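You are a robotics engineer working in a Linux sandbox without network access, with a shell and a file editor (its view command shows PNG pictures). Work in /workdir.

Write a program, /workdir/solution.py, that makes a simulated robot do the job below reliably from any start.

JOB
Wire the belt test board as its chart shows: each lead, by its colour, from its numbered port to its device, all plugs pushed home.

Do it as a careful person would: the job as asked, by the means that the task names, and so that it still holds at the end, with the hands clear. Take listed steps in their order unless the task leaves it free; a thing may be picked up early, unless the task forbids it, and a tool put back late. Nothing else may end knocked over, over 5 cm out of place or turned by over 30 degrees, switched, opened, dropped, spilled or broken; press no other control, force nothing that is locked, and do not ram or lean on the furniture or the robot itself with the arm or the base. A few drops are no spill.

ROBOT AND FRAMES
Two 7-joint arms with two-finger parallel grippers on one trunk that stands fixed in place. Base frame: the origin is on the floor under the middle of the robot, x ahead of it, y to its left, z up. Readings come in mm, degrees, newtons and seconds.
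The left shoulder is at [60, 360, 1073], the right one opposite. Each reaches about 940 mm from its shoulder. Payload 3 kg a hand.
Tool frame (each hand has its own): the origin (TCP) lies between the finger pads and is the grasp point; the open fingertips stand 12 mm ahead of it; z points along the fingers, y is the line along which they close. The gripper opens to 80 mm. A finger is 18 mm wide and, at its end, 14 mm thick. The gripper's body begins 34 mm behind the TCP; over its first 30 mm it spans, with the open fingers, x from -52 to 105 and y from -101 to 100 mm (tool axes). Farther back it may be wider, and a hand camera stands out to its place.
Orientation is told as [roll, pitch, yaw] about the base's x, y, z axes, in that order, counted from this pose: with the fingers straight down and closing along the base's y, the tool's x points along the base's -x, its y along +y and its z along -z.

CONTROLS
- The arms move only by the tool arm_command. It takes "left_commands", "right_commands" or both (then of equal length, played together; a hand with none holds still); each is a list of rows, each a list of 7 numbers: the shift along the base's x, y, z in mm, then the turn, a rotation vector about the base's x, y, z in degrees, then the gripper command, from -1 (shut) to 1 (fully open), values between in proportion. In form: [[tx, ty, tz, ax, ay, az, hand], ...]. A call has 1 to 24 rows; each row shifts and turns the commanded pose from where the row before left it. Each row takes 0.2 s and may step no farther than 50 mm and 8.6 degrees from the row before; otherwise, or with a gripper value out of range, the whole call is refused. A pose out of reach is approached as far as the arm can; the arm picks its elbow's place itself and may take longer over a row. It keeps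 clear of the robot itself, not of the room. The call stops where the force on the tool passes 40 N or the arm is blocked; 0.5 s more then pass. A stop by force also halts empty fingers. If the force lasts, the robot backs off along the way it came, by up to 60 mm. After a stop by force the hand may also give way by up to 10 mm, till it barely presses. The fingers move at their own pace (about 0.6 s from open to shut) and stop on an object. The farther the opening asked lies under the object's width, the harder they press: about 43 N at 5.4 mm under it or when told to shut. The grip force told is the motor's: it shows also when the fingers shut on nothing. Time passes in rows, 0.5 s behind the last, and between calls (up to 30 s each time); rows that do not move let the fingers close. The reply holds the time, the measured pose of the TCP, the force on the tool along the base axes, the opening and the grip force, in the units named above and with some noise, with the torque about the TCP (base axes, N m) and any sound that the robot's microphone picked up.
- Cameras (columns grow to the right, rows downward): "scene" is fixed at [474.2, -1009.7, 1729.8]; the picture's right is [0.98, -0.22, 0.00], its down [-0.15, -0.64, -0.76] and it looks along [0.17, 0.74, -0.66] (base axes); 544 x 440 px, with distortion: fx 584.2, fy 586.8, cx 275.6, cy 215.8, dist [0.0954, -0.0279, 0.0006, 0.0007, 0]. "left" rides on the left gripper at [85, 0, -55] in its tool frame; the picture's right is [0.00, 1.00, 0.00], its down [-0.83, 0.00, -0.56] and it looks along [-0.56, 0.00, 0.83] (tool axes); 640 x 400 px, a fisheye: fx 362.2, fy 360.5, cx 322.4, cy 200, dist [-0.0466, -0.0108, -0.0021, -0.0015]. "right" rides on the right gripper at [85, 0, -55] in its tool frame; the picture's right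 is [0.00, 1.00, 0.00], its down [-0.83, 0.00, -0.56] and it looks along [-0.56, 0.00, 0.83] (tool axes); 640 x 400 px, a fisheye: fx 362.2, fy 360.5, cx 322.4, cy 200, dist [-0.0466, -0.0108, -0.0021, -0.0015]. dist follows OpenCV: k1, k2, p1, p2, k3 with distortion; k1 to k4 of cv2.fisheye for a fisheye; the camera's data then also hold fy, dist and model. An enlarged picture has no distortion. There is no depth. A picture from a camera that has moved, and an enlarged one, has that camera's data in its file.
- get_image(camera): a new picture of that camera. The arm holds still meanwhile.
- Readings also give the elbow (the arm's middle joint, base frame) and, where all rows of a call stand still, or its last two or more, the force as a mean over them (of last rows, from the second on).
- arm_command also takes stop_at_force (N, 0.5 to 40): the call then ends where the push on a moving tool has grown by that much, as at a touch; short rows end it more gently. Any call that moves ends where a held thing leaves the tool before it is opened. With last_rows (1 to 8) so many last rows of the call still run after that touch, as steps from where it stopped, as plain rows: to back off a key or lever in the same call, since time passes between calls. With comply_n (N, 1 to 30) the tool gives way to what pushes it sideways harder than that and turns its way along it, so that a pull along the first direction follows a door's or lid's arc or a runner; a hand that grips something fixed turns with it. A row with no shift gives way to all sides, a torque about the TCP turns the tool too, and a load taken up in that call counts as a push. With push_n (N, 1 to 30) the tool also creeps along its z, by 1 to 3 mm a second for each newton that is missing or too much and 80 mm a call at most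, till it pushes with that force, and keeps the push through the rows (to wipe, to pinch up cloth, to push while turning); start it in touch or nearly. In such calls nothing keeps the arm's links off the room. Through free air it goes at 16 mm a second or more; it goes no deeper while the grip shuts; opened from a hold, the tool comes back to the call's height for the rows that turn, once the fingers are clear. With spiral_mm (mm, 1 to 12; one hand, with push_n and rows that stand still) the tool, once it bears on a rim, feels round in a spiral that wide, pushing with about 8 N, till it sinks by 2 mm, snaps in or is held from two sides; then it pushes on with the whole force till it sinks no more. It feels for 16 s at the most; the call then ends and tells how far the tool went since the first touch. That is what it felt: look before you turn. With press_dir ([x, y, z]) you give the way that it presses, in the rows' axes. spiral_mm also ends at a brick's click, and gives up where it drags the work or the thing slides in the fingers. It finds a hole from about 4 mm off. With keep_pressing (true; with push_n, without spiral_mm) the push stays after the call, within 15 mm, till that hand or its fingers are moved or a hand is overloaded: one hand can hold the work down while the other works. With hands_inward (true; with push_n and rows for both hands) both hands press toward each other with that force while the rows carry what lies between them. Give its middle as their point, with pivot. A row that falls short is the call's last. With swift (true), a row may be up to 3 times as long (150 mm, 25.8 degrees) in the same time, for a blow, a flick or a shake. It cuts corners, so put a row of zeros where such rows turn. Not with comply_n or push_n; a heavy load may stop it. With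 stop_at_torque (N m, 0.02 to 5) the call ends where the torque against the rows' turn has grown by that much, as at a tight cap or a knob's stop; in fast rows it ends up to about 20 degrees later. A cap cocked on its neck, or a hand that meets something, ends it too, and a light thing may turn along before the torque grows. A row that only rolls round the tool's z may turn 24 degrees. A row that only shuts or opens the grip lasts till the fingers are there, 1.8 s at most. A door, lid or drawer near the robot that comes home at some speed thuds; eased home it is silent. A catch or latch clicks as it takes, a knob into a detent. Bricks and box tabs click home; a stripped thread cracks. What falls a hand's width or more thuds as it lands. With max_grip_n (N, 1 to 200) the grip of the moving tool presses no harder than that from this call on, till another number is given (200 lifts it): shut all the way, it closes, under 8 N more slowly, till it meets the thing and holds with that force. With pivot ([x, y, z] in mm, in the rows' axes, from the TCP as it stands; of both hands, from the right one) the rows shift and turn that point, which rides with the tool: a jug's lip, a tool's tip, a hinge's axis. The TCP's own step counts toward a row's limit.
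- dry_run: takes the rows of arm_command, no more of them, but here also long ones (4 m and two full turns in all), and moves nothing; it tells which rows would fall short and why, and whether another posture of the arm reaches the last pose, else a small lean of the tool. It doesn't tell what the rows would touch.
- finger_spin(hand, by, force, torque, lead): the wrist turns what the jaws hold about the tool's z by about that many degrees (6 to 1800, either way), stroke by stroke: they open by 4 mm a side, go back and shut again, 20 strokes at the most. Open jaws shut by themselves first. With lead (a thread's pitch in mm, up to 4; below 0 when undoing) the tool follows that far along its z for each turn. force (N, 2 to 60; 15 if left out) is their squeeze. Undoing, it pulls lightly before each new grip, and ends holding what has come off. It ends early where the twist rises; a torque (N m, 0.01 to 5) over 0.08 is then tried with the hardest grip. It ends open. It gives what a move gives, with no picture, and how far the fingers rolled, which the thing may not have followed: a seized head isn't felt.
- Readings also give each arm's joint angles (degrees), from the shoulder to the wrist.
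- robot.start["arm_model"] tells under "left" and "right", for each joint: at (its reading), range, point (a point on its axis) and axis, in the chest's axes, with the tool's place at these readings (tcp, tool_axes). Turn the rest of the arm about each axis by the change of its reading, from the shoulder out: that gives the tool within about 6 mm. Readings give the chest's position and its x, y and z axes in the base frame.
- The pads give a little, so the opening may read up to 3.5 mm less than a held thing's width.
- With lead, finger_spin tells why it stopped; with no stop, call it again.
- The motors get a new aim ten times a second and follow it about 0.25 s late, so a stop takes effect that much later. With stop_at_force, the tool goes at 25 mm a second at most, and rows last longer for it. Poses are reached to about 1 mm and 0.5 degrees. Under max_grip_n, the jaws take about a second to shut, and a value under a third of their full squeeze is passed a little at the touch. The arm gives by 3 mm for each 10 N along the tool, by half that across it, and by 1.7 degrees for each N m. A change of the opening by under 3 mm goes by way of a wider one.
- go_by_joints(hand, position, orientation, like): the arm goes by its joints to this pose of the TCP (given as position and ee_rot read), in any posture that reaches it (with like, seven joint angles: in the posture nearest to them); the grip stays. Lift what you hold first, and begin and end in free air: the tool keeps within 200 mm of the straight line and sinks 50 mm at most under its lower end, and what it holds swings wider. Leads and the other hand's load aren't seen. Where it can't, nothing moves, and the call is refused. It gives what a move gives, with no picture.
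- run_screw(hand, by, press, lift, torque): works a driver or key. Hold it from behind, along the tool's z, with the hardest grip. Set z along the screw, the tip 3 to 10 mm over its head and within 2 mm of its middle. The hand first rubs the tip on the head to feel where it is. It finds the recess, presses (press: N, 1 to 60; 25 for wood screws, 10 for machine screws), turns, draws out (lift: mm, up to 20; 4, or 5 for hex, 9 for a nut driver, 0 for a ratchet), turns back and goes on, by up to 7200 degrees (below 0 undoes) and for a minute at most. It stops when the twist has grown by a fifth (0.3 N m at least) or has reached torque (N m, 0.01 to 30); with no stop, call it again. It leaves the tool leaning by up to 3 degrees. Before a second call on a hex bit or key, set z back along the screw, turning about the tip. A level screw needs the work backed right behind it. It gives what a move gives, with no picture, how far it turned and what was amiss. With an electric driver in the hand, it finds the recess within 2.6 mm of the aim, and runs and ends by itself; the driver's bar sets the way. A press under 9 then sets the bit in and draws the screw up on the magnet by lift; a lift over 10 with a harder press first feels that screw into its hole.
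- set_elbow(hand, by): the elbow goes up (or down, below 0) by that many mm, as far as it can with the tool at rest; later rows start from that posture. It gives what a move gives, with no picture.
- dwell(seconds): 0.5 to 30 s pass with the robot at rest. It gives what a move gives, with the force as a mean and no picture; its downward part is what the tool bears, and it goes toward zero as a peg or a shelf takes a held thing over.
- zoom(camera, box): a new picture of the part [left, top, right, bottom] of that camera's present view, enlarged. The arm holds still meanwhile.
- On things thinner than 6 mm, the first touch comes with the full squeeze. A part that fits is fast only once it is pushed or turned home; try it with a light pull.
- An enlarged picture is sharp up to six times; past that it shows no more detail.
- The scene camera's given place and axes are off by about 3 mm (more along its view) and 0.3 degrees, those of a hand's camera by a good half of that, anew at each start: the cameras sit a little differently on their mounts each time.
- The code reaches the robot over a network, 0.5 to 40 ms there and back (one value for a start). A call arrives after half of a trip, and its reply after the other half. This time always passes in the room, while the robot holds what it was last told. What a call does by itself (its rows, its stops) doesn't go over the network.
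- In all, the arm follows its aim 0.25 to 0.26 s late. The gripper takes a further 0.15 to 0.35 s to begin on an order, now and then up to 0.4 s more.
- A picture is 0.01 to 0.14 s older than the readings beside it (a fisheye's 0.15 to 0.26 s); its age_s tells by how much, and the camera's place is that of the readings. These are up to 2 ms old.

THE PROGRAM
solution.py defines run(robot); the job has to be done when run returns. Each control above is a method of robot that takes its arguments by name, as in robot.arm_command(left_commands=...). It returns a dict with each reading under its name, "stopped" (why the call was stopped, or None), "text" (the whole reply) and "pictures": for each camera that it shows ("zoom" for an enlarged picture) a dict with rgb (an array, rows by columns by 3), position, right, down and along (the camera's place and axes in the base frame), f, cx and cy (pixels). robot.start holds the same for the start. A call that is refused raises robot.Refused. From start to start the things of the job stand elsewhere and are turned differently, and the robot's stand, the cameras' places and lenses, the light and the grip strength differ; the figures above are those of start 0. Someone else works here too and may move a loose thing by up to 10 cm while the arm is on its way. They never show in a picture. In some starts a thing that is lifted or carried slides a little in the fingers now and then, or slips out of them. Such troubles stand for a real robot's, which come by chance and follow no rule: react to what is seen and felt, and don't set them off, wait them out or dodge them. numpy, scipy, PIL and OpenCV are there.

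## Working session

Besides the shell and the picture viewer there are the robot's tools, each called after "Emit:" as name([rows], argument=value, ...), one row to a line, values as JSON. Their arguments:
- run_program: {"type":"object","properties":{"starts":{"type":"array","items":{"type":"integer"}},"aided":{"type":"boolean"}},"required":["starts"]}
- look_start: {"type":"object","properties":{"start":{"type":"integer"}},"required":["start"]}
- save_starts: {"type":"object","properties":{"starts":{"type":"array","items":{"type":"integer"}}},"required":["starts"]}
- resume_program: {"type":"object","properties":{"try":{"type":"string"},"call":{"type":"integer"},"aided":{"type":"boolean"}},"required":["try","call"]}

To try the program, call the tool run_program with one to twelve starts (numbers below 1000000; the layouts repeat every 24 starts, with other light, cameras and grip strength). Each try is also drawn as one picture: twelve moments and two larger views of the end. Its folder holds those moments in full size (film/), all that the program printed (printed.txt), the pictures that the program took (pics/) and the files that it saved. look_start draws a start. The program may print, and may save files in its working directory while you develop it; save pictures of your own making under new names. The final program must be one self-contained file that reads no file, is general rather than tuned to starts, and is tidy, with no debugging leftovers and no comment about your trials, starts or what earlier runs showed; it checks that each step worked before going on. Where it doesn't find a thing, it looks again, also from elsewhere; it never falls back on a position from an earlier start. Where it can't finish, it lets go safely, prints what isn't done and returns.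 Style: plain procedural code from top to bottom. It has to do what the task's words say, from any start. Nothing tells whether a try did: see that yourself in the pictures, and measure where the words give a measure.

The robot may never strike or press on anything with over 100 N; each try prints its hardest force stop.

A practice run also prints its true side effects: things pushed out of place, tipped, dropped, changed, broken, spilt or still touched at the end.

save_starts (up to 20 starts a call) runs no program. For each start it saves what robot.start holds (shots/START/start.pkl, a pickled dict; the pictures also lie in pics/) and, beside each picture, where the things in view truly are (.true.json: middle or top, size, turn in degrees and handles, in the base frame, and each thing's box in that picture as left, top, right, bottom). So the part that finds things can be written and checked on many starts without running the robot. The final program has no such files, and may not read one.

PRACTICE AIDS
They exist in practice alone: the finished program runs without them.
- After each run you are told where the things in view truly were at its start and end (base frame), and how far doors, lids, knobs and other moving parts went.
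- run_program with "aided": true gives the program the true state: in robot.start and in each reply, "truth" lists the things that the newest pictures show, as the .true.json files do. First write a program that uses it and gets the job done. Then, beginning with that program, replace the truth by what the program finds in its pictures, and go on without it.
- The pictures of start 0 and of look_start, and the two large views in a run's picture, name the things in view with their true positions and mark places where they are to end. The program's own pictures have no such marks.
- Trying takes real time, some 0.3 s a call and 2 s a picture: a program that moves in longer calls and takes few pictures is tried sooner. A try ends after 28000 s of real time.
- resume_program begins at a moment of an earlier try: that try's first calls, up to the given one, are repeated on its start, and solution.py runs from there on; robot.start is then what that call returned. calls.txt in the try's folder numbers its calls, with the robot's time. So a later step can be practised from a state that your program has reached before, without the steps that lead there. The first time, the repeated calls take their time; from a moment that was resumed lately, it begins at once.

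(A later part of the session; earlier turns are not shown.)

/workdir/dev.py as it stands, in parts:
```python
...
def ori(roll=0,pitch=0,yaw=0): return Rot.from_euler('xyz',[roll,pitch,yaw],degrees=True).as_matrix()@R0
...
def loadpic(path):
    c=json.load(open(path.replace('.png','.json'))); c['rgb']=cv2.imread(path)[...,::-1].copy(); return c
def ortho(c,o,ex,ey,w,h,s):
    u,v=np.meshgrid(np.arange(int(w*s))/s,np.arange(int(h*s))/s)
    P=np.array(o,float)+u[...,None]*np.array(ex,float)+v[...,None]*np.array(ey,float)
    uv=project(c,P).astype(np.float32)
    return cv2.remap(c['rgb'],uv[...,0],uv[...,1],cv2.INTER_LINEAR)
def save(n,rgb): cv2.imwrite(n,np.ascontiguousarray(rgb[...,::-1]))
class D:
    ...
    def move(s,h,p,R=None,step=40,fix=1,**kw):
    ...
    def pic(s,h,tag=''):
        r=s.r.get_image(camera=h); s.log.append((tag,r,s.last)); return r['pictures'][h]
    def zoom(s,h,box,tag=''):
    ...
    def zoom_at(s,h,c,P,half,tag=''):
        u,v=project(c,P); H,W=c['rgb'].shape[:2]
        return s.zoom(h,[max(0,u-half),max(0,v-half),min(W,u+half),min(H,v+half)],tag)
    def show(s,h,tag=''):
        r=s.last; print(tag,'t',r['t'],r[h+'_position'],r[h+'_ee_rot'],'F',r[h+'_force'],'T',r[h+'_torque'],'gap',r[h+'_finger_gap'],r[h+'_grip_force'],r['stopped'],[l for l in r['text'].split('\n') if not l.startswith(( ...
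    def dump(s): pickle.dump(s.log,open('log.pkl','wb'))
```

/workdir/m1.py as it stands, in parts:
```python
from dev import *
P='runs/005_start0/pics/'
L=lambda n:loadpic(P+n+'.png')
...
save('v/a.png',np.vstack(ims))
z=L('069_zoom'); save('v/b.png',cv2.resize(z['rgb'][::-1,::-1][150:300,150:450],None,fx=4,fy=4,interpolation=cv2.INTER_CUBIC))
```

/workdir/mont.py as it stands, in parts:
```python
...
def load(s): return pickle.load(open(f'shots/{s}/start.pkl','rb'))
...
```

View /workdir/runs/009_start23/top.png

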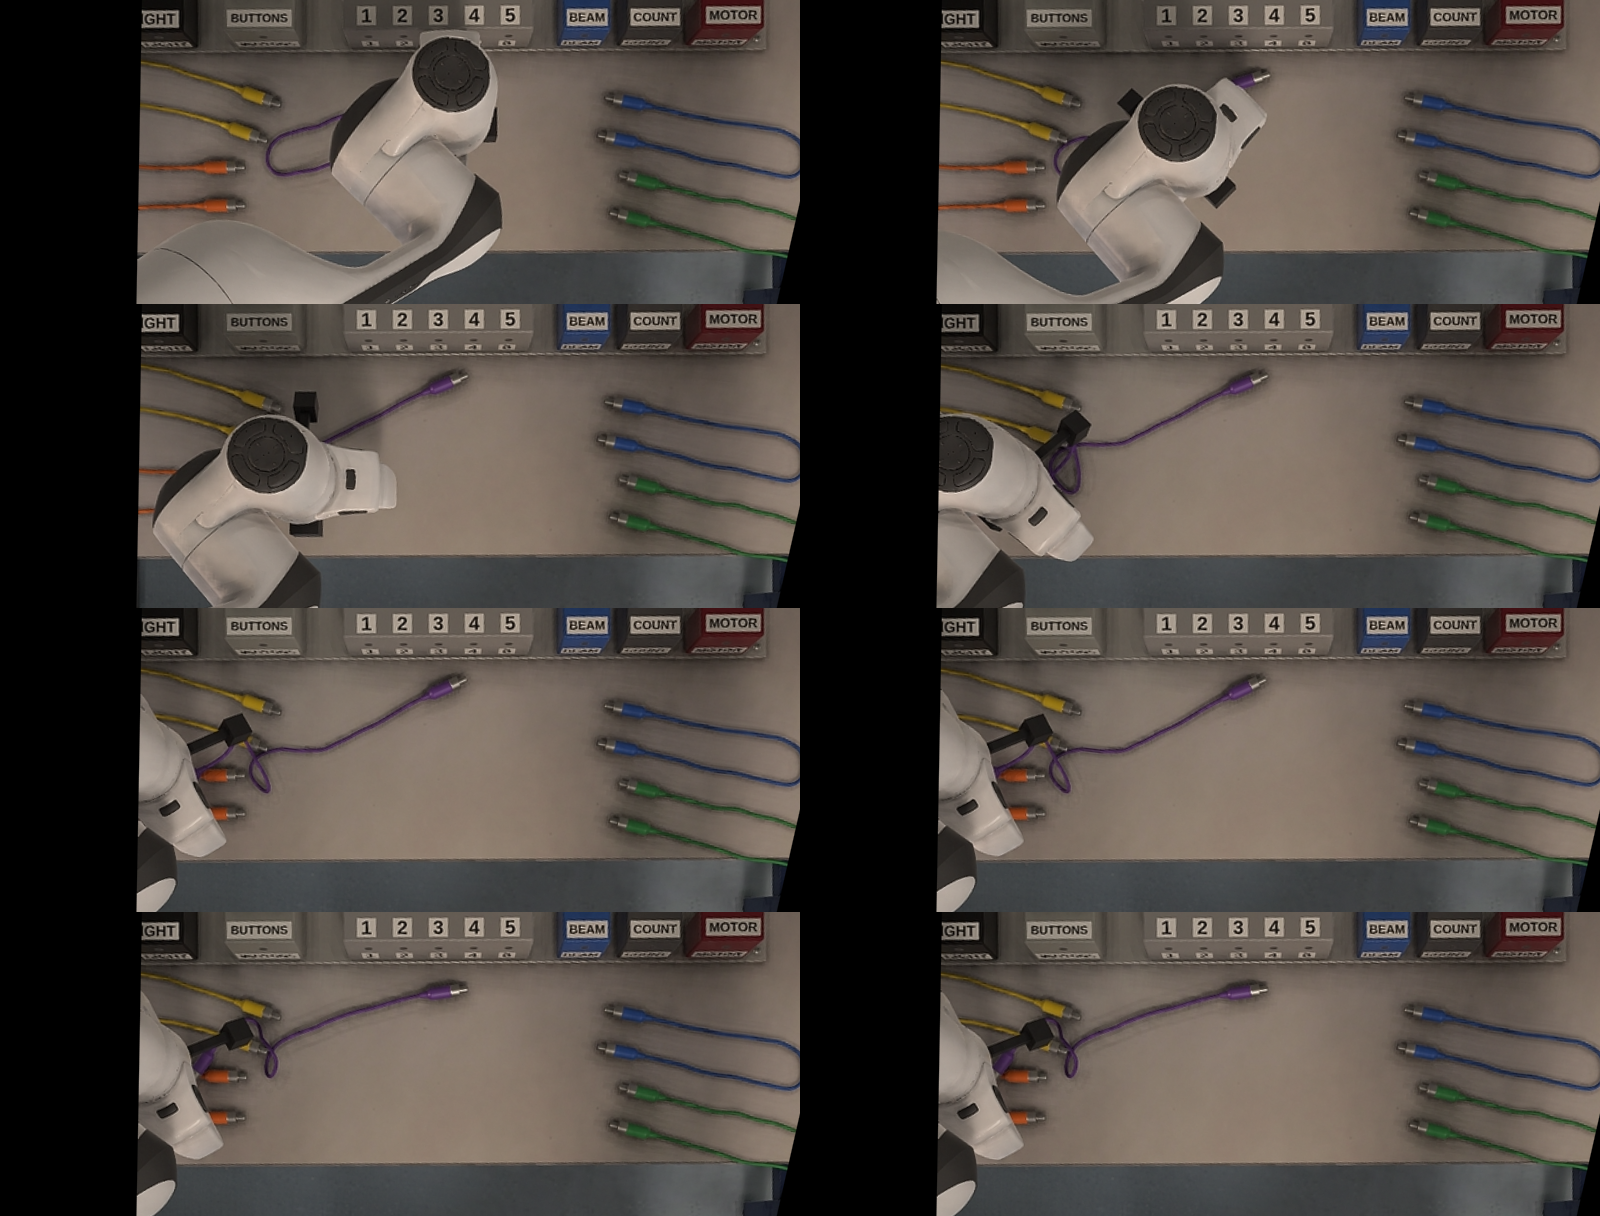

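View /workdir/runs/009_start23/film.png

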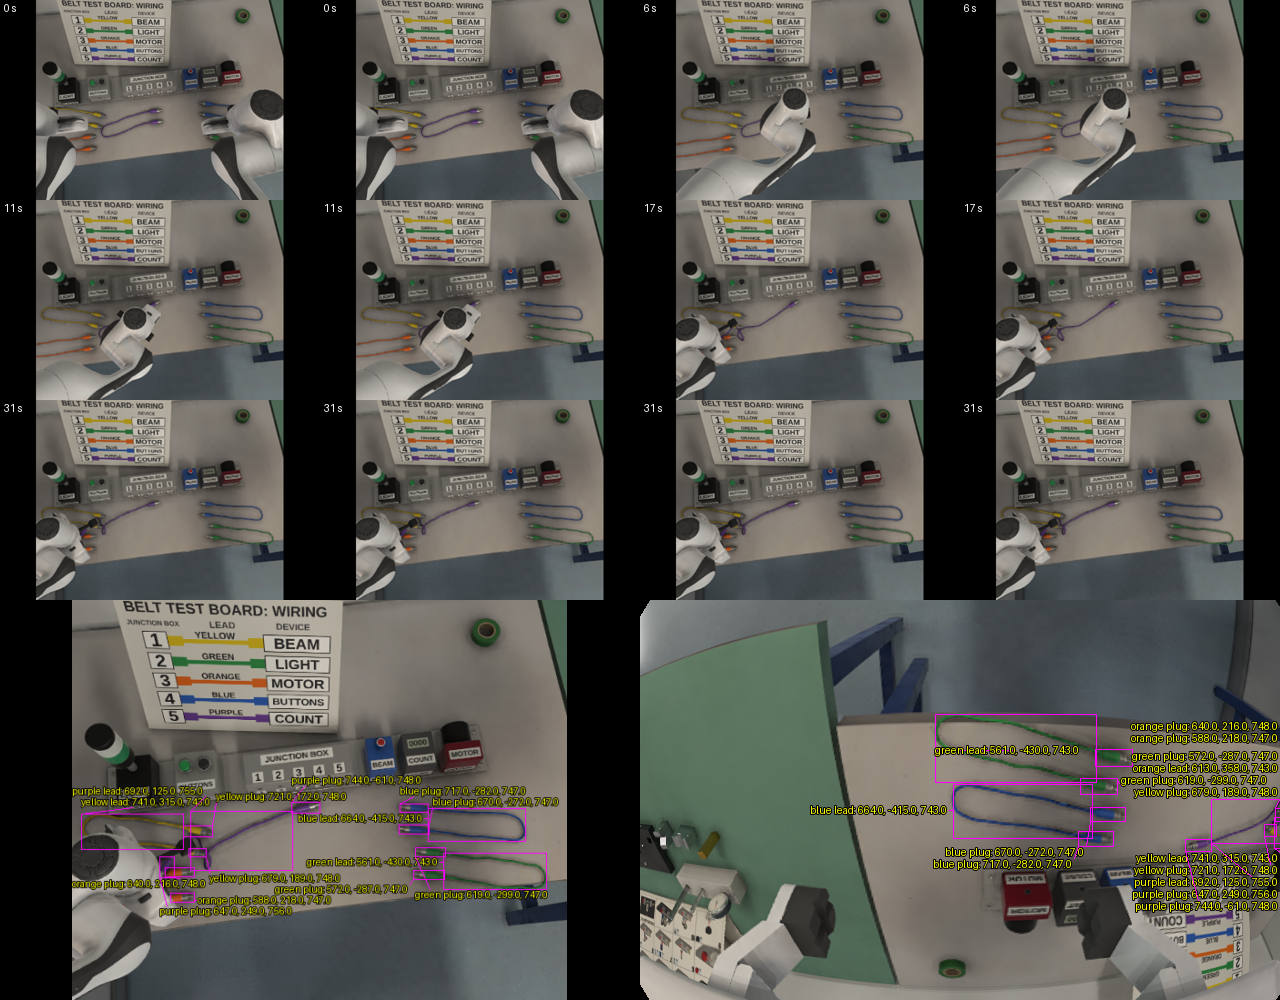

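```bash
cd /workdir; cat > m3.py <<'E'
from dev import *
P='runs/005_start0/pics/'
L=lambda n:loadpic(P+n+'.png')
def grid(im,s,ox,oy,sy=1,step=10):
    im=im.copy()
    H,W=im.shape[:2]
    for x in range(0,int(W/s),step):
        cv2.line(im,(int(x*s),0),(int(x*s),H),(0,120,120),1); cv2.putText(im,str(x+ox),(int(x*s),12),0,.33,(0,255,255),1)
    for y in range(0,int(H/s),step):
        cv2.line(im,(0,int(y*s)),(W,int(y*s)),(0,120,120),1); cv2.putText(im,str(oy+sy*y),(0,int(y*s)),0,.35,(0,255,255),1)
    return im
a=grid(ortho(L('064_zoom'),[600+70,-50,950+120],[-1,0,0],[0,0,-1],190,140,4),4,-70,120,-1)
b=grid(ortho(L('069_zoom'),[600+110,-50,950+120],[-1,0,0],[0,0,-1],220,140,4),4,-110,120,-1)
save('v/a.png',np.hstack([a,b]))
E
python3 m3.py; python3 - <<'E'
import sys; sys.path.insert(0,'/workdir')
from dev import *
ims=[]
for s in (0,10,18,11):
    d=pickle.load(open(f'/workdir/shots/{s}/start.pkl','rb'))
    a=ortho(d['pictures']['left'],[900,800,740],[0,-1,0],[-1,0,0],1600,500,1); b=ortho(d['pictures']['right'],[900,800,740],[0,-1,0],[-1,0,0],1600,500,1)
    a[:,800:]=b[:,800:]
    for x in range(0,1600,100): cv2.putText(a,str(800-x),(x,12),0,.4,(0,255,255),1); cv2.line(a,(x,0),(x,500),(0,120,120))
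    for y in range(0,500,100): cv2.putText(a,str(900-y),(0,y),0,.4,(0,255,255),1); cv2.line(a,(0,y),(1600,y),(0,120,120))
    ims.append(a[60:450])
save('/workdir/v/b.png',np.vstack(ims))
E
```

```text
(no output)
```

View /workdir/v/a.png

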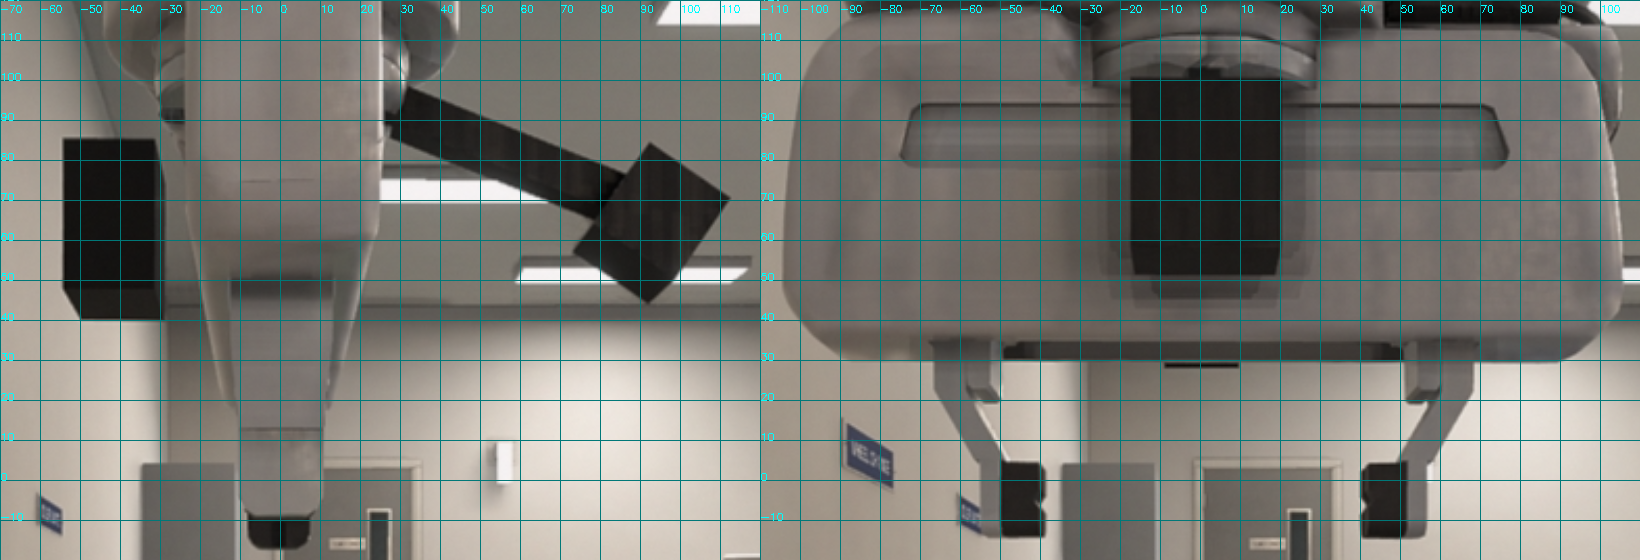

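View /workdir/v/b.png

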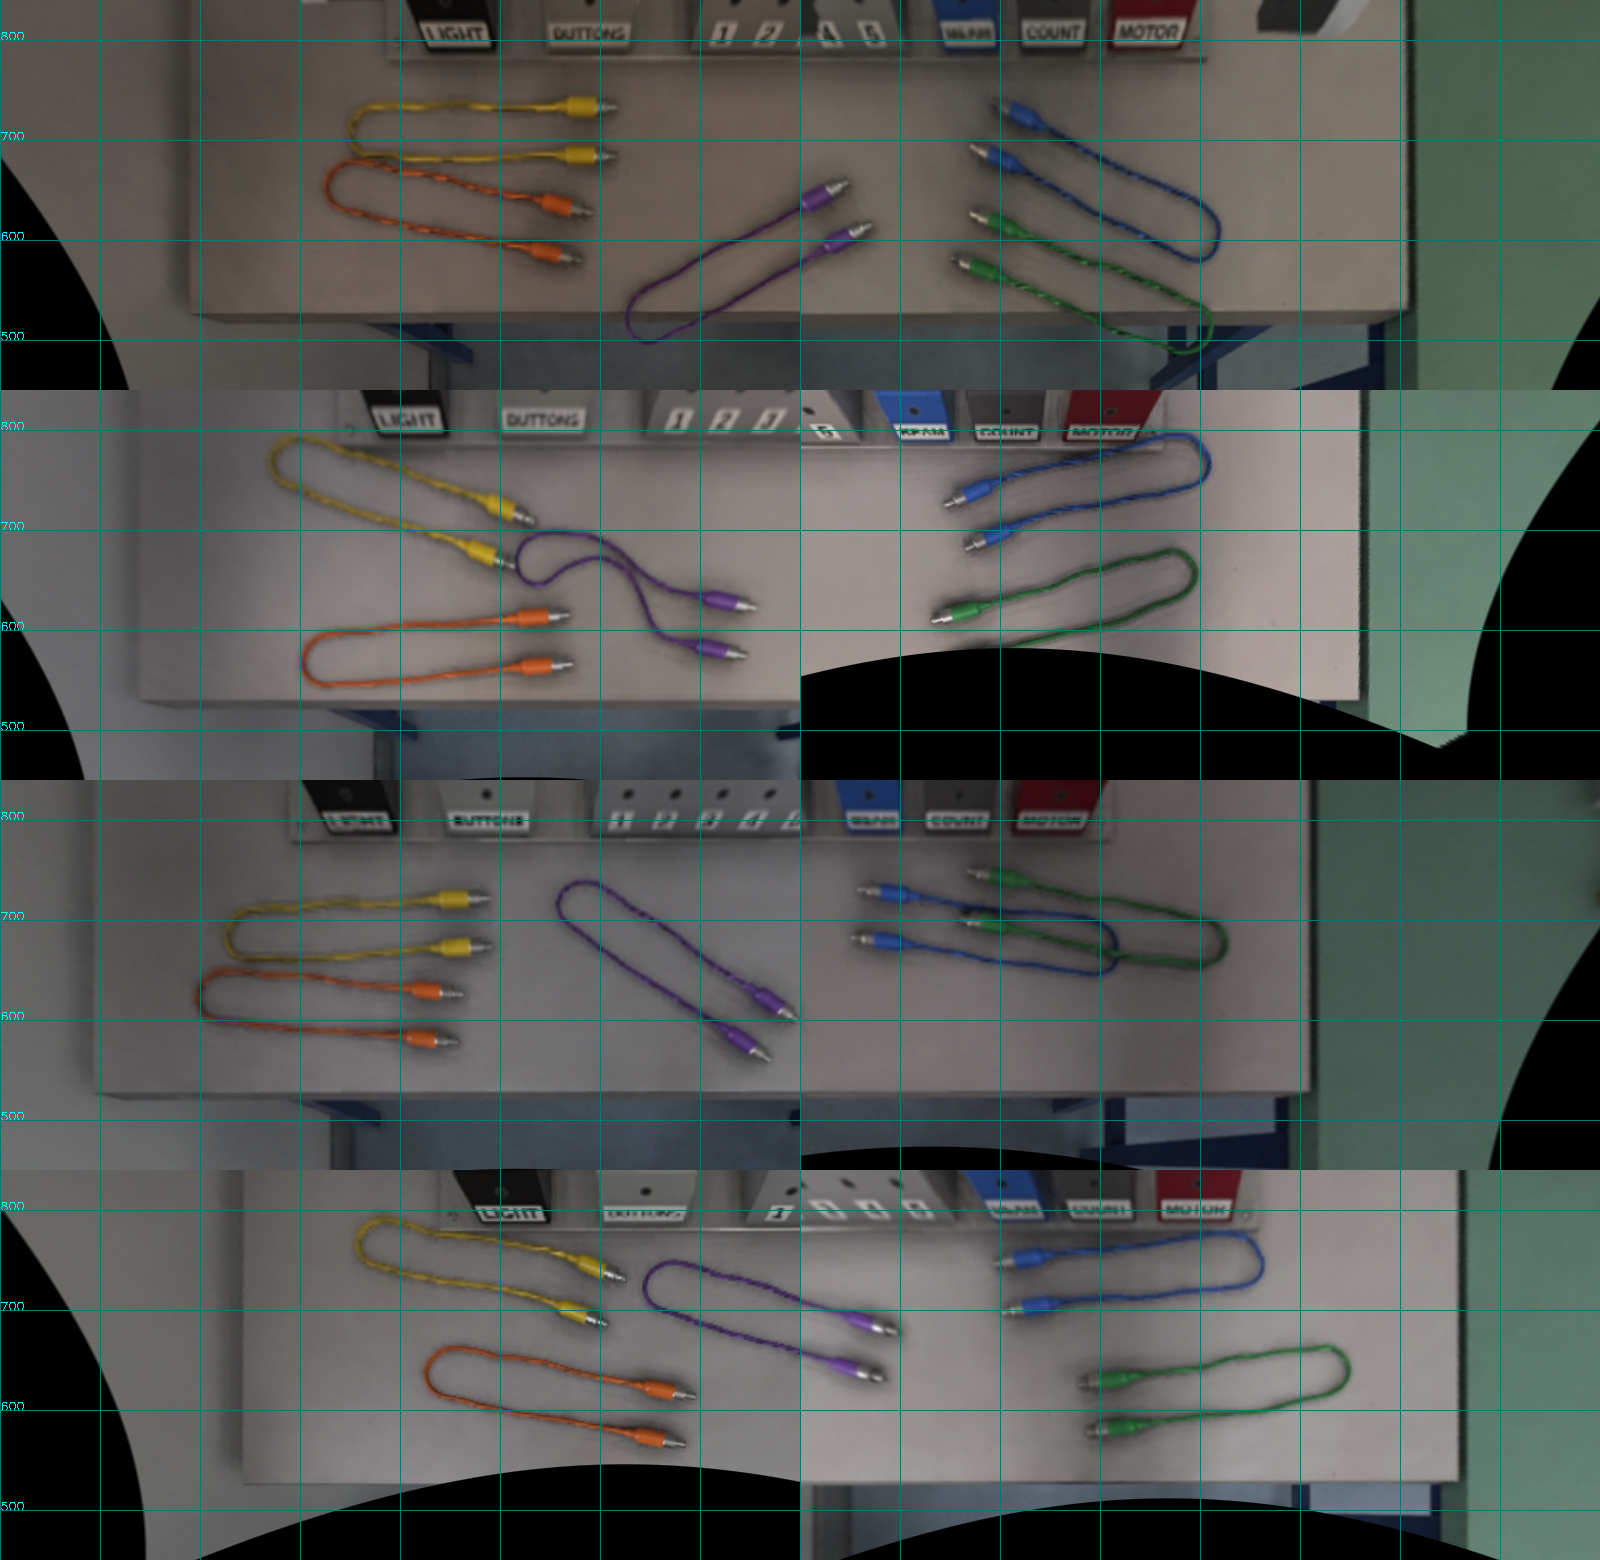

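```bash
cd /workdir; cat > solution.py <<'E'
import sys,time; sys.path.insert(0,'/workdir')
from dev import *
def run(robot):
    d=D(robot)
    # side views of the board
    d.move('left',[500,420,1000],ori(0,0,0),fix=0)
    d.move('right',[800,-150,960],ori(0,-45,90)); d.show('right')
    c=d.pic('right'); d.zoom_at('right',c,[820,335,860],70,'tower')
    d.move('right',[500,-420,1000],ori(0,0,0),fix=0)
    d.move('left',[760,60,930],ori(0,-40,-80)); d.show('left')
    c=d.pic('left'); d.zoom_at('left',c,[820,-220,810],70,'beam')
    d.move('left',[500,420,1000],ori(0,0,0),fix=0)
    for h,sg in (('right',-1),('left',1)):
        for y in (0,250):
            d.move(h,[620,sg*y,860],ori(0,-12,0),fix=0)
            for yaw in [30,60,90,105,120,135,90,45,0,-45,-90,-135,-180,-205,-180,-135,-90,-45,0]:
                r=d.move(h,[620,sg*y,860],ori(0,-12,sg*yaw),fix=0)
                print(h,y,yaw,r[h+'_position'],r[h+'_ee_rot'],r[h+'_joint angles'],r[h+'_elbow'])
        d.move(h,[500,sg*420,1000],ori(0,0,0),fix=0)
    d.dump()
E
```

```text
(no output)
```

Emit:
run_program(starts=[0], aided=true)

```text
start 0: the program ran to its end; ended at 146 s after 93 calls; force stops 0; side effects: none; picture: runs/010_start0/film.png
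truly, at the start (base frame, mm): yellow lead middle [710.0, 349.0, 743.0]; yellow plug middle [683.0, 208.0, 747.0], turned -1.0 degrees; yellow plug middle [731.0, 207.0, 747.0], turned 178.0 degrees; green lead middle [543.0, -318.0, 741.0]; green plug middle [573.0, -178.0, 747.0], turned -23.0 degrees; green plug middle [617.0, -196.0, 747.0], turned -23.0 degrees; orange lead middle [641.0, 374.0, 743.0]; orange plug middle [586.0, 242.0, 747.0], turned -12.0 degrees; orange plug middle [632.0, 231.0, 747.0], turned 167.0 degrees; blue lead middle [641.0, -333.0, 743.0]; blue plug middle [683.0, -196.0, 747.0], turned 153.0 degrees; blue plug middle [725.0, -217.0, 747.0], turned 152.0 degrees; purple lead middle [561.0, 84.0, 743.0]; purple plug middle [605.0, -53.0, 747.0], turned -152.0 degrees; purple plug middle [647.0, -30.0, 747.0], turned -152.0 degrees
truly, at the end (base frame, mm): yellow lead middle [710.0, 349.0, 743.0]; yellow plug middle [683.0, 208.0, 747.0], turned -1.0 degrees; yellow plug middle [731.0, 207.0, 747.0], turned 178.0 degrees; green lead middle [543.0, -318.0, 741.0]; green plug middle [573.0, -178.0, 747.0], turned -23.0 degrees; green plug middle [617.0, -196.0, 747.0], turned -23.0 degrees; orange lead middle [641.0, 374.0, 743.0]; orange plug middle [586.0, 242.0, 747.0], turned -12.0 degrees; orange plug middle [632.0, 231.0, 747.0], turned 167.0 degrees; blue lead middle [641.0, -333.0, 743.0]; blue plug middle [683.0, -196.0, 747.0], turned 153.0 degrees; blue plug middle [725.0, -217.0, 747.0], turned 152.0 degrees; purple lead middle [561.0, 84.0, 743.0]; purple plug middle [605.0, -53.0, 747.0], turned -152.0 degrees; purple plug middle [647.0, -30.0, 747.0], turned -152.0 degrees
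.9, 62.4, -55.3] [130.4, 53.2, 1162.4]
left 0 0 [620.3, -0.3, 860.2] [-0.1, -12.0, -0.1] [94.9, 74.8, -76.1, 103.0, 78.9, 61.5, -5.0] [113.7, 44.7, 1138.7]
left 250 30 [617.9, 249.3, 859.6] [0.1, -12.2, 30.3] [88.4, 73.9, -79.6, 123.0, 82.0, 60.5, -1.8] [150.0, 54.4, 1146.8]
left 250 60 [619.1, 250.4, 861.4] [0.0, -11.9, 60.1] [87.3, 77.5, -81.3, 119.6, 76.7, 66.1, 31.7] [157.9, 52.8, 1127.6]
left 250 90 [620.1, 250.1, 859.5] [0.3, -12.3, 90.1] [84.5, 79.8, -82.5, 114.7, 72.4, 73.6, 63.9] [174.7, 55.8, 1119.3]
left 250 105 [619.6, 250.5, 859.3] [0.0, -11.8, 104.8] [82.9, 80.3, -83.1, 113.0, 71.9, 77.2, 78.3] [182.1, 58.6, 1118.2]
left 250 120 [620.8, 249.8, 860.7] [-0.1, -11.7, 119.8] [81.0, 79.8, -83.3, 110.8, 70.8, 80.5, 93.3] [187.4, 65.1, 1119.6]
left 250 135 [619.5, 250.2, 860.0] [0.0, -12.2, 135.2] [79.2, 80.1, -83.7, 109.0, 70.8, 84.5, 108.1] [198.4, 68.8, 1117.5]
left 250 90 [618.9, 249.2, 859.9] [-0.3, -11.7, 89.9] [85.0, 79.6, -82.5, 115.5, 73.2, 73.1, 63.2] [169.1, 55.5, 1118.4]
left 250 45 [621.2, 250.0, 860.6] [0.4, -12.4, 44.8] [87.7, 76.0, -80.3, 120.9, 78.9, 62.8, 15.2] [155.5, 52.2, 1135.8]
left 250 0 [620.3, 249.9, 859.4] [0.0, -11.8, 0.0] [86.4, 69.4, -78.3, 124.0, 86.1, 59.6, -36.6] [161.2, 63.7, 1170.0]
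left 250 -45 [620.5, 250.4, 860.3] [-0.1, -11.9, -44.9] [81.6, 64.0, -77.3, 122.9, 86.5, 64.7, -85.2] [183.9, 86.6, 1194.2]
left 250 -90 [618.8, 249.4, 859.7] [0.0, -12.2, -90.2] [75.8, 60.9, -75.6, 118.3, 79.5, 72.2, -128.1] [207.8, 102.1, 1207.6]
left 250 -135 [620.9, 251.3, 859.6] [0.2, -12.1, -134.7] [71.0, 60.0, -73.1, 111.9, 69.1, 76.8, -166.7] [230.8, 116.8, 1210.0]
left 250 -180 [619.5, 248.3, 860.1] [-0.3, -11.9, 179.9] [70.9, 59.1, -70.8, 108.7, 58.1, 75.0, -204.5] [224.9, 117.4, 1211.9]
left 250 -205 [620.8, 250.0, 861.1] [-0.2, -11.9, 154.8] [50.3, 34.1, -41.1, 112.2, 23.1, 55.4, -208.7] [247.9, 219.7, 1302.7]
left 250 -180 [619.7, 250.6, 859.5] [0.0, -11.9, -179.5] [47.2, 33.4, -39.3, 112.1, 27.6, 56.6, -187.3] [254.7, 229.3, 1302.0]
left 250 -135 [619.2, 250.3, 860.1] [0.4, -12.0, -135.1] [50.6, 33.5, -44.3, 115.2, 41.3, 55.0, -153.8] [245.8, 222.9, 1301.4]
left 250 -90 [620.1, 248.7, 860.2] [-0.1, -12.3, -89.9] [56.2, 32.8, -48.6, 120.5, 53.1, 47.4, -117.7] [229.5, 212.9, 1309.0]
left 250 -45 [620.6, 251.6, 860.5] [0.1, -12.1, -45.1] [65.6, 35.2, -54.8, 124.9, 62.2, 38.2, -78.3] [213.7, 184.8, 1305.8]
left 250 0 [620.0, 248.6, 858.8] [-0.2, -12.0, -0.1] [75.7, 43.4, -62.0, 125.7, 65.1, 36.1, -30.8] [190.5, 138.7, 1275.2]
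```

```bash
cd /workdir; cut -c1-150 runs/010_start0/printed.txt | head -62; cat > m4.py <<'E'
from dev import *
import glob
def grid(im,s,ox,oy,sy=1,step=10):
    im=np.clip(im.astype(int)*1.6,0,255).astype(np.uint8)
    H,W=im.shape[:2]
    for x in range(0,int(W/s),step):
        cv2.line(im,(int(x*s),0),(int(x*s),H),(0,120,120),1); cv2.putText(im,str(x+ox),(int(x*s),12),0,.33,(0,255,255),1)
    for y in range(0,int(H/s),step):
        cv2.line(im,(0,int(y*s)),(W,int(y*s)),(0,120,120),1); cv2.putText(im,str(oy+sy*y),(0,int(y*s)),0,.35,(0,255,255),1)
    return im
z=[loadpic(f) for f in sorted(glob.glob('runs/010_start0/pics/*_zoom.png'))]
a=grid(ortho(z[0],[760,335,990],[1,0,0],[0,0,-1],130,260,3.5),3.5,760,990,-1)
b=grid(ortho(z[1],[760,-175,990],[1,0,0],[0,0,-1],130,260,3.5),3.5,760,990,-1)
c=grid(ortho(z[1],[760,-305,990],[1,0,0],[0,0,-1],130,260,3.5),3.5,760,990,-1)
e=grid(ortho(z[0],[760,195,990],[1,0,0],[0,0,-1],130,260,3.5),3.5,760,990,-1)
save('v/a.png',np.hstack([a,e,b,c]))
E
python3 m4.py
```

```text
 t 5.7 [800.7, -149.1, 958.4] [-0.1, -45.5, 89.9] F [-0.2, 0.4, 1.2] T [-0.03, 0.05, -0.02] gap 79.9 0.1 None []
 t 13.3 [760.4, 59.4, 929.5] [-0.4, -40.0, -79.5] F [0.3, -0.2, 0.7] T [0.03, -0.03, 0.02] gap 80.0 0.0 None []
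right 0 30 [621.2, 0.7, 858.7] [0.2, -12.0, -30.0] [36.8, 34.0, -2.8, 104.4, -15.3, 37.2, 76.3] [260.5, -216.5, 1287.4]
right 0 60 [619.7, 0.1, 861.1] [-0.1, -12.0, -60.3] [42.3, 36.2, -8.2, 99.1, -9.7, 46.8, 102.6] [252.9, -200.2, 1279.0]
right 0 90 [620.1, -0.1, 858.2] [-0.4, -12.0, -89.9] [58.3, 42.8, -28.2, 92.7, 11.1, 56.1, 118.7] [236.0, -152.1, 1253.2]
right 0 105 [620.2, 0.4, 861.3] [0.2, -11.8, -104.8] [75.9, 56.3, -54.3, 88.9, 38.3, 66.7, 118.6] [200.9, -92.1, 1206.5]
right 0 120 [620.6, -0.6, 859.9] [0.1, -12.3, -118.4] [84.6, 91.3, -91.0, 83.3, 80.6, 96.8, 119.0] [170.1, -51.9, 1066.7]
right 0 135 [620.2, -0.9, 860.2] [0.0, -12.3, -118.4] [84.5, 94.9, -94.6, 83.3, 84.5, 100.0, 118.7] [172.7, -52.5, 1052.4]
right 0 90 [619.6, 0.6, 859.2] [0.2, -11.6, -90.0] [88.7, 84.3, -83.6, 88.7, 72.4, 83.9, 91.9] [150.3, -48.5, 1093.0]
right 0 45 [620.2, -0.4, 859.7] [-0.4, -12.2, -45.1] [93.3, 79.0, -78.8, 96.9, 71.0, 69.4, 46.2] [125.1, -41.5, 1118.4]
right 0 0 [620.8, 0.3, 860.4] [0.3, -12.0, 0.0] [94.4, 73.0, -74.8, 103.0, 77.4, 60.0, -4.8] [114.7, -42.7, 1143.0]
right 0 -45 [619.2, 1.3, 859.1] [0.1, -12.0, 45.1] [90.9, 66.4, -70.8, 104.2, 80.7, 59.8, -55.0] [134.6, -58.1, 1175.6]
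right 0 -90 [620.9, -0.3, 860.8] [-0.4, -11.8, 90.2] [84.7, 62.5, -67.8, 100.3, 77.2, 66.8, -99.9] [165.1, -73.8, 1188.0]
right 0 -135 [619.9, -1.6, 858.8] [0.2, -12.0, 134.9] [77.9, 61.4, -64.1, 92.7, 68.1, 75.2, -139.3] [194.6, -89.1, 1191.4]
right 0 -180 [619.3, 1.1, 861.0] [0.0, -12.1, -179.9] [74.6, 62.1, -61.7, 85.4, 57.9, 79.8, -177.2] [211.5, -90.8, 1188.9]
right 0 -205 [620.3, -0.2, 859.9] [-0.1, -12.1, -155.2] [74.3, 62.0, -60.2, 83.8, 52.1, 78.8, -198.6] [211.3, -93.3, 1185.5]
right 0 -180 [620.0, -1.1, 859.6] [0.1, -12.1, 179.4] [74.3, 61.9, -61.3, 85.5, 57.6, 79.4, -176.7] [208.9, -93.2, 1187.7]
right 0 -135 [620.3, 1.5, 860.6] [0.0, -11.7, 135.2] [78.2, 61.5, -64.4, 92.4, 68.2, 75.1, -139.1] [190.8, -88.3, 1193.4]
right 0 -90 [620.6, -0.6, 859.6] [0.1, -12.3, 90.0] [84.4, 62.5, -67.8, 100.2, 77.7, 67.3, -100.0] [164.8, -73.4, 1191.4]
right 0 -45 [619.3, 0.5, 860.9] [0.0, -12.2, 45.2] [91.2, 66.6, -71.3, 104.4, 81.1, 60.1, -55.3] [132.3, -57.3, 1173.1]
right 0 0 [620.0, 0.5, 860.4] [-0.1, -11.8, -0.2] [94.3, 72.6, -74.6, 102.9, 76.5, 59.9, -4.1] [115.2, -46.8, 1146.8]
right 250 30 [619.2, -250.1, 858.2] [-0.3, -12.4, -30.5] [87.7, 72.0, -78.4, 122.8, 80.5, 58.4, -1.2] [155.8, -58.0, 1154.5]
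right 250 60 [620.0, -248.7, 860.2] [-0.1, -11.8, -59.7] [86.8, 75.2, -80.0, 119.4, 75.0, 64.1, 32.0] [155.9, -55.3, 1137.3]
right 250 90 [620.2, -249.9, 858.8] [0.1, -12.0, -90.0] [84.4, 77.5, -81.3, 115.2, 71.1, 71.3, 64.1] [175.1, -59.5, 1128.8]
right 250 105 [619.9, -250.6, 859.6] [0.2, -12.1, -105.0] [82.9, 78.3, -82.1, 113.1, 70.1, 75.5, 79.1] [179.3, -61.4, 1125.6]
right 250 120 [620.4, -248.8, 860.0] [-0.1, -12.3, -120.0] [80.9, 79.2, -82.9, 110.5, 69.8, 80.3, 93.9] [189.5, -65.0, 1122.1]
right 250 135 [619.4, -250.2, 861.3] [-0.1, -11.9, -135.0] [79.2, 79.3, -83.4, 109.2, 70.5, 84.0, 107.9] [198.7, -70.3, 1122.3]
right 250 90 [619.8, -251.1, 859.3] [-0.2, -11.7, -89.6] [84.2, 77.2, -81.3, 115.3, 71.1, 71.5, 63.4] [173.4, -60.9, 1130.7]
right 250 45 [620.6, -249.3, 860.2] [0.4, -11.9, -45.4] [87.4, 73.6, -79.3, 121.3, 78.1, 61.1, 15.4] [154.0, -56.6, 1145.1]
right 250 0 [618.8, -249.5, 860.3] [-0.2, -12.0, 0.3] [86.3, 67.2, -77.4, 124.4, 84.6, 57.4, -36.7] [161.8, -70.3, 1178.0]
right 250 -45 [620.3, -249.3, 860.0] [-0.2, -12.2, 45.1] [81.2, 61.3, -75.8, 123.2, 85.0, 61.9, -85.3] [183.5, -88.7, 1208.2]
right 250 -90 [620.1, -251.8, 859.8] [0.2, -11.9, 89.7] [74.6, 58.3, -73.9, 118.1, 77.2, 69.9, -127.1] [211.8, -107.5, 1220.6]
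right 250 -135 [620.9, -249.1, 859.4] [0.1, -11.8, 135.0] [70.2, 57.2, -71.0, 111.9, 66.4, 74.3, -165.6] [229.6, -123.1, 1220.4]
right 250 -180 [620.4, -251.0, 860.6] [-0.1, -12.2, -179.7] [69.1, 56.0, -68.4, 108.8, 55.4, 73.2, -203.8] [231.5, -126.0, 1223.7]
right 250 -205 [619.7, -249.9, 859.4] [-0.1, -12.1, -155.4] [50.8, 34.6, -41.8, 112.1, 24.1, 55.8, -208.8] [246.4, -215.3, 1298.0]
right 250 -180 [619.8, -249.3, 860.8] [0.2, -12.1, -179.8] [47.9, 33.8, -40.0, 111.7, 27.6, 57.3, -187.7] [249.2, -227.2, 1302.0]
right 250 -135 [620.2, -250.3, 860.2] [-0.2, -11.9, 134.6] [51.3, 34.0, -45.1, 114.9, 41.8, 55.3, -153.5] [245.9, -218.9, 1301.0]
right 250 -90 [620.2, -249.2, 860.0] [0.0, -12.0, 90.1] [56.6, 33.1, -49.0, 120.5, 53.1, 47.4, -117.9] [231.0, -214.1, 1308.3]
right 250 -45 [620.6, -251.4, 859.7] [0.0, -11.8, 45.0] [66.4, 36.1, -55.7, 124.7, 62.9, 39.1, -78.4] [215.5, -179.6, 1298.0]
right 250 0 [619.8, -248.7, 859.7] [-0.1, -12.2, 0.1] [76.1, 43.6, -62.4, 125.9, 65.2, 35.9, -30.7] [193.2, -142.8, 1274.9]
left 0 30 [621.6, 0.8, 861.2] [0.0, -12.1, 29.8] [39.9, 33.8, -6.2, 104.7, -12.5, 37.1, 74.4] [251.9, 207.9, 1288.3]
left 0 60 [621.1, 0.2, 859.0] [-0.1, -12.3, 60.0] [45.3, 36.8, -11.7, 99.0, -7.3, 46.2, 100.9] [250.0, 192.8, 1278.3]
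left 0 90 [619.7, -1.0, 859.8] [-0.1, -11.7, 90.0] [58.5, 42.5, -28.3, 93.3, 11.1, 55.3, 118.8] [233.0, 152.4, 1257.8]
left 0 105 [620.0, 0.3, 860.8] [0.3, -12.2, 105.0] [75.5, 56.6, -54.2, 88.3, 38.2, 67.6, 118.9] [195.7, 93.2, 1205.5]
left 0 120 [619.7, 0.3, 859.9] [-0.3, -11.9, 118.4] [84.9, 94.5, -94.0, 83.8, 84.3, 99.1, 118.6] [171.8, 54.2, 1054.0]
left 0 135 [619.8, 0.1, 860.0] [-0.3, -11.9, 118.9] [84.3, 98.7, -98.2, 83.7, 88.9, 102.8, 118.9] [172.5, 54.4, 1037.4]
left 0 90 [619.4, -0.1, 860.1] [0.3, -11.9, 89.7] [88.7, 88.5, -87.5, 88.1, 76.5, 88.0, 90.9] [152.3, 45.7, 1076.9]
left 0 45 [621.1, 0.3, 860.4] [-0.1, -12.1, 45.1] [93.6, 80.6, -80.1, 97.0, 73.1, 70.4, 45.6] [121.2, 40.5, 1110.4]
left 0 0 [619.5, 0.9, 859.3] [0.0, -12.0, -0.3] [95.1, 75.2, -76.4, 103.2, 79.3, 61.8, -5.4] [112.5, 42.8, 1135.1]
left 0 -45 [619.6, -0.5, 860.7] [-0.1, -12.2, -44.8] [91.9, 69.0, -73.1, 104.2, 83.2, 62.2, -55.2] [130.2, 50.6, 1165.4]
left 0 -90 [620.5, -0.4, 859.6] [0.3, -12.0, -90.3] [85.6, 65.2, -70.1, 100.1, 80.0, 69.2, -100.4] [160.2, 69.3, 1177.3]
left 0 -135 [620.1, 1.5, 859.7] [-0.1, -11.9, -134.8] [79.3, 64.0, -67.1, 92.5, 71.1, 77.4, -139.8] [189.2, 80.9, 1183.5]
left 0 -180 [619.6, 0.1, 860.1] [0.0, -11.8, -179.9] [76.1, 64.6, -64.9, 85.5, 61.2, 81.4, -178.2] [203.9, 85.1, 1175.2]
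left 0 -205 [619.6, -0.2, 859.8] [-0.2, -12.2, 155.2] [75.8, 64.6, -63.5, 83.4, 55.2, 80.8, -199.5] [204.3, 82.4, 1175.2]
left 0 -180 [620.4, -0.3, 860.3] [0.0, -11.9, -179.8] [75.8, 64.4, -64.4, 85.2, 60.8, 81.3, -177.9] [206.0, 87.0, 1174.2]
left 0 -135 [620.2, 0.5, 860.1] [0.0, -12.2, -135.1] [79.0, 63.8, -66.8, 92.3, 71.0, 77.5, -140.0] [190.3, 84.4, 1184.0]
left 0 -90 [619.8, -0.2, 860.0] [0.1, -12.0, -89.6] [85.7, 64.8, -69.9, 100.3, 79.6, 69.1, -99.8] [159.5, 67.2, 1181.7]
left 0 -45 [619.7, -0.8, 860.8] [0.0, -11.9, -45.2] [91.8, 69.0, -73.1, 104.0, 82.9, 62.4, -55.3] [130.4, 53.2, 1162.4]
left 0 0 [620.3, -0.3, 860.2] [-0.1, -12.0, -0.1] [94.9, 74.8, -76.1, 103.0, 78.9, 61.5, -5.0] [113.7, 44.7, 1138.7]
left 250 30 [617.9, 249.3, 859.6] [0.1, -12.2, 30.3] [88.4, 73.9, -79.6, 123.0, 82.0, 60.5, -1.8] [150.0, 54.4, 1146.8]
left 250 60 [619.1, 250.4, 861.4] [0.0, -11.9, 60.1] [87.3, 77.5, -81.3, 119.6, 76.7, 66.1, 31.7] [157.9, 52.8, 1127.6]
left 250 90 [620.1, 250.1, 859.5] [0.3, -12.3, 90.1] [84.5, 79.8, -82.5, 114.7, 72.4, 73.6, 63.9] [174.7, 55.8, 1119.3]
```

View /workdir/v/a.png

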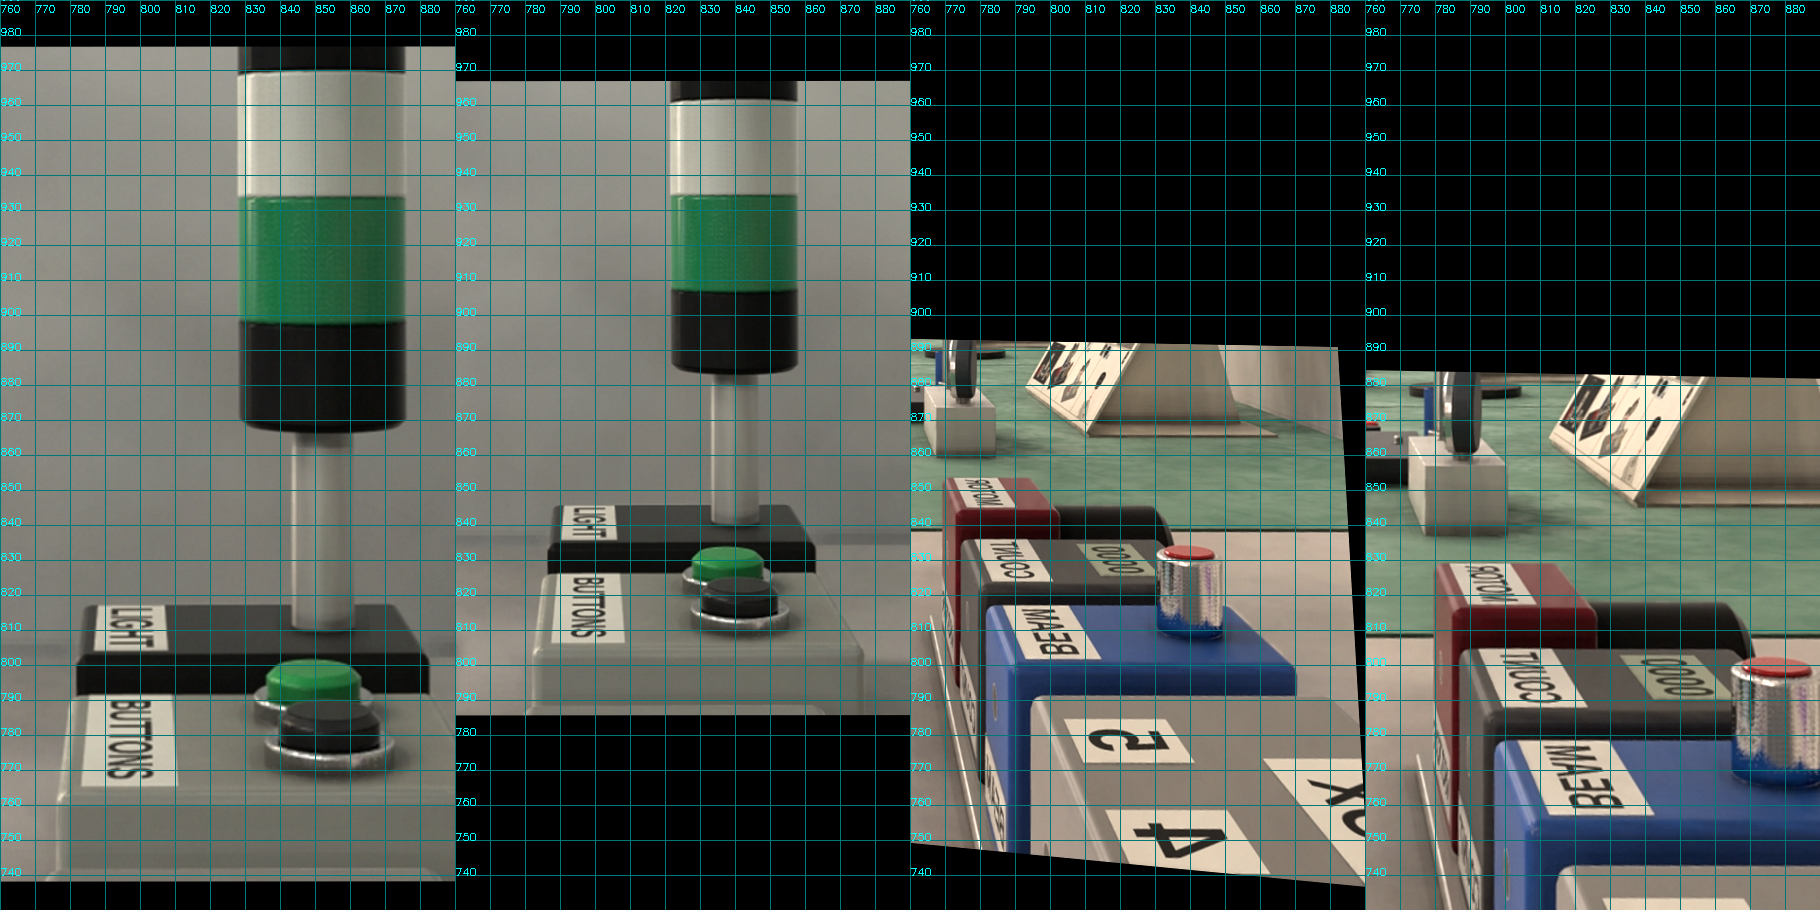

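```bash
cd /workdir; cat > m5.py <<'E'
from dev import *
import collections
st=collections.defaultdict(list); tab=[]
for s in range(24):
    d=pickle.load(open(f'shots/{s}/start.pkl','rb'))
    for h in ('left','right'):
        c=d['pictures'][h]
        o=ortho(c,[770,c['position'][1]+250,740],[0,-1,0],[-1,0,0],500,150,.5).reshape(-1,3); o=o[o.sum(1)>0]
        g=np.median(o,0).astype(float); tab.append(g)
        for t in json.load(open(f'shots/{s}/pics/000_{h}.true.json'))['things']:
            if 'plug' in t['name'] and abs(t['centre'][1]-c['position'][1])<220:
                o=ortho(c,np.array(t['centre'])+[14,14,0],[0,-1,0],[-1,0,0],28,28,1).reshape(-1,3).astype(np.float32)/g.astype(np.float32)
                hsv=cv2.cvtColor(o[None],cv2.COLOR_RGB2HSV)[0]
                ch=hsv[:,1]*hsv[:,2]; k=np.argsort(-ch)[:120]
                st[t['name']].append(np.median(hsv[k],0))
for k,v in st.items():
    v=np.array(v); print(k,len(v),np.percentile(v,[0,5,50,95,100],axis=0).T.round(2).tolist())
tab=np.array(tab); print(tab.min(0),tab.max(0),(tab/tab[:,1:2]).min(0),(tab/tab[:,1:2]).max(0))
E
python3 m5.py; python3 - <<'E'
import sys; sys.path.insert(0,'/workdir')
from dev import *
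ims=[]
for s in range(24):
    d=pickle.load(open(f'/workdir/shots/{s}/start.pkl','rb'))
    a=ortho(d['pictures']['left'],[840,700,745],[0,-1,0],[-1,0,0],1400,370,.45); b=ortho(d['pictures']['right'],[840,700,745],[0,-1,0],[-1,0,0],1400,370,.45)
    a[:,315:]=b[:,315:]
    cv2.putText(a,str(s),(2,20),0,.7,(0,255,255),2); cv2.line(a,(315,0),(315,10),(255,0,0))
    ims.append(a)
save('/workdir/v/b.png',np.vstack([np.hstack(ims[i:i+3]) for i in range(0,24,3)]))
E
```

```text
yellow plug 48 [[49.05, 49.94, 51.31, 52.16, 52.66], [0.69, 0.72, 0.77, 0.81, 0.82], [1.23, 1.27, 1.41, 1.53, 1.6]]
orange plug 48 [[19.68, 20.03, 21.02, 21.57, 21.98], [0.69, 0.72, 0.76, 0.8, 0.82], [1.33, 1.37, 1.49, 1.64, 1.67]]
green plug 48 [[77.22, 132.81, 134.86, 136.13, 136.41], [0.02, 0.52, 0.58, 0.6, 0.62], [0.36, 0.72, 0.94, 1.07, 1.15]]
blue plug 48 [[219.98, 220.49, 221.03, 221.55, 222.06], [0.63, 0.66, 0.69, 0.71, 0.72], [0.87, 0.92, 1.08, 1.4, 1.54]]
purple plug 35 [[263.83, 264.39, 266.14, 268.1, 268.34], [0.47, 0.47, 0.5, 0.55, 0.55], [1.06, 1.1, 1.21, 1.27, 1.35]]
[81. 83. 75.] [147. 146. 152.] [0.944 1.    0.875] [1.2   1.    1.072]
```

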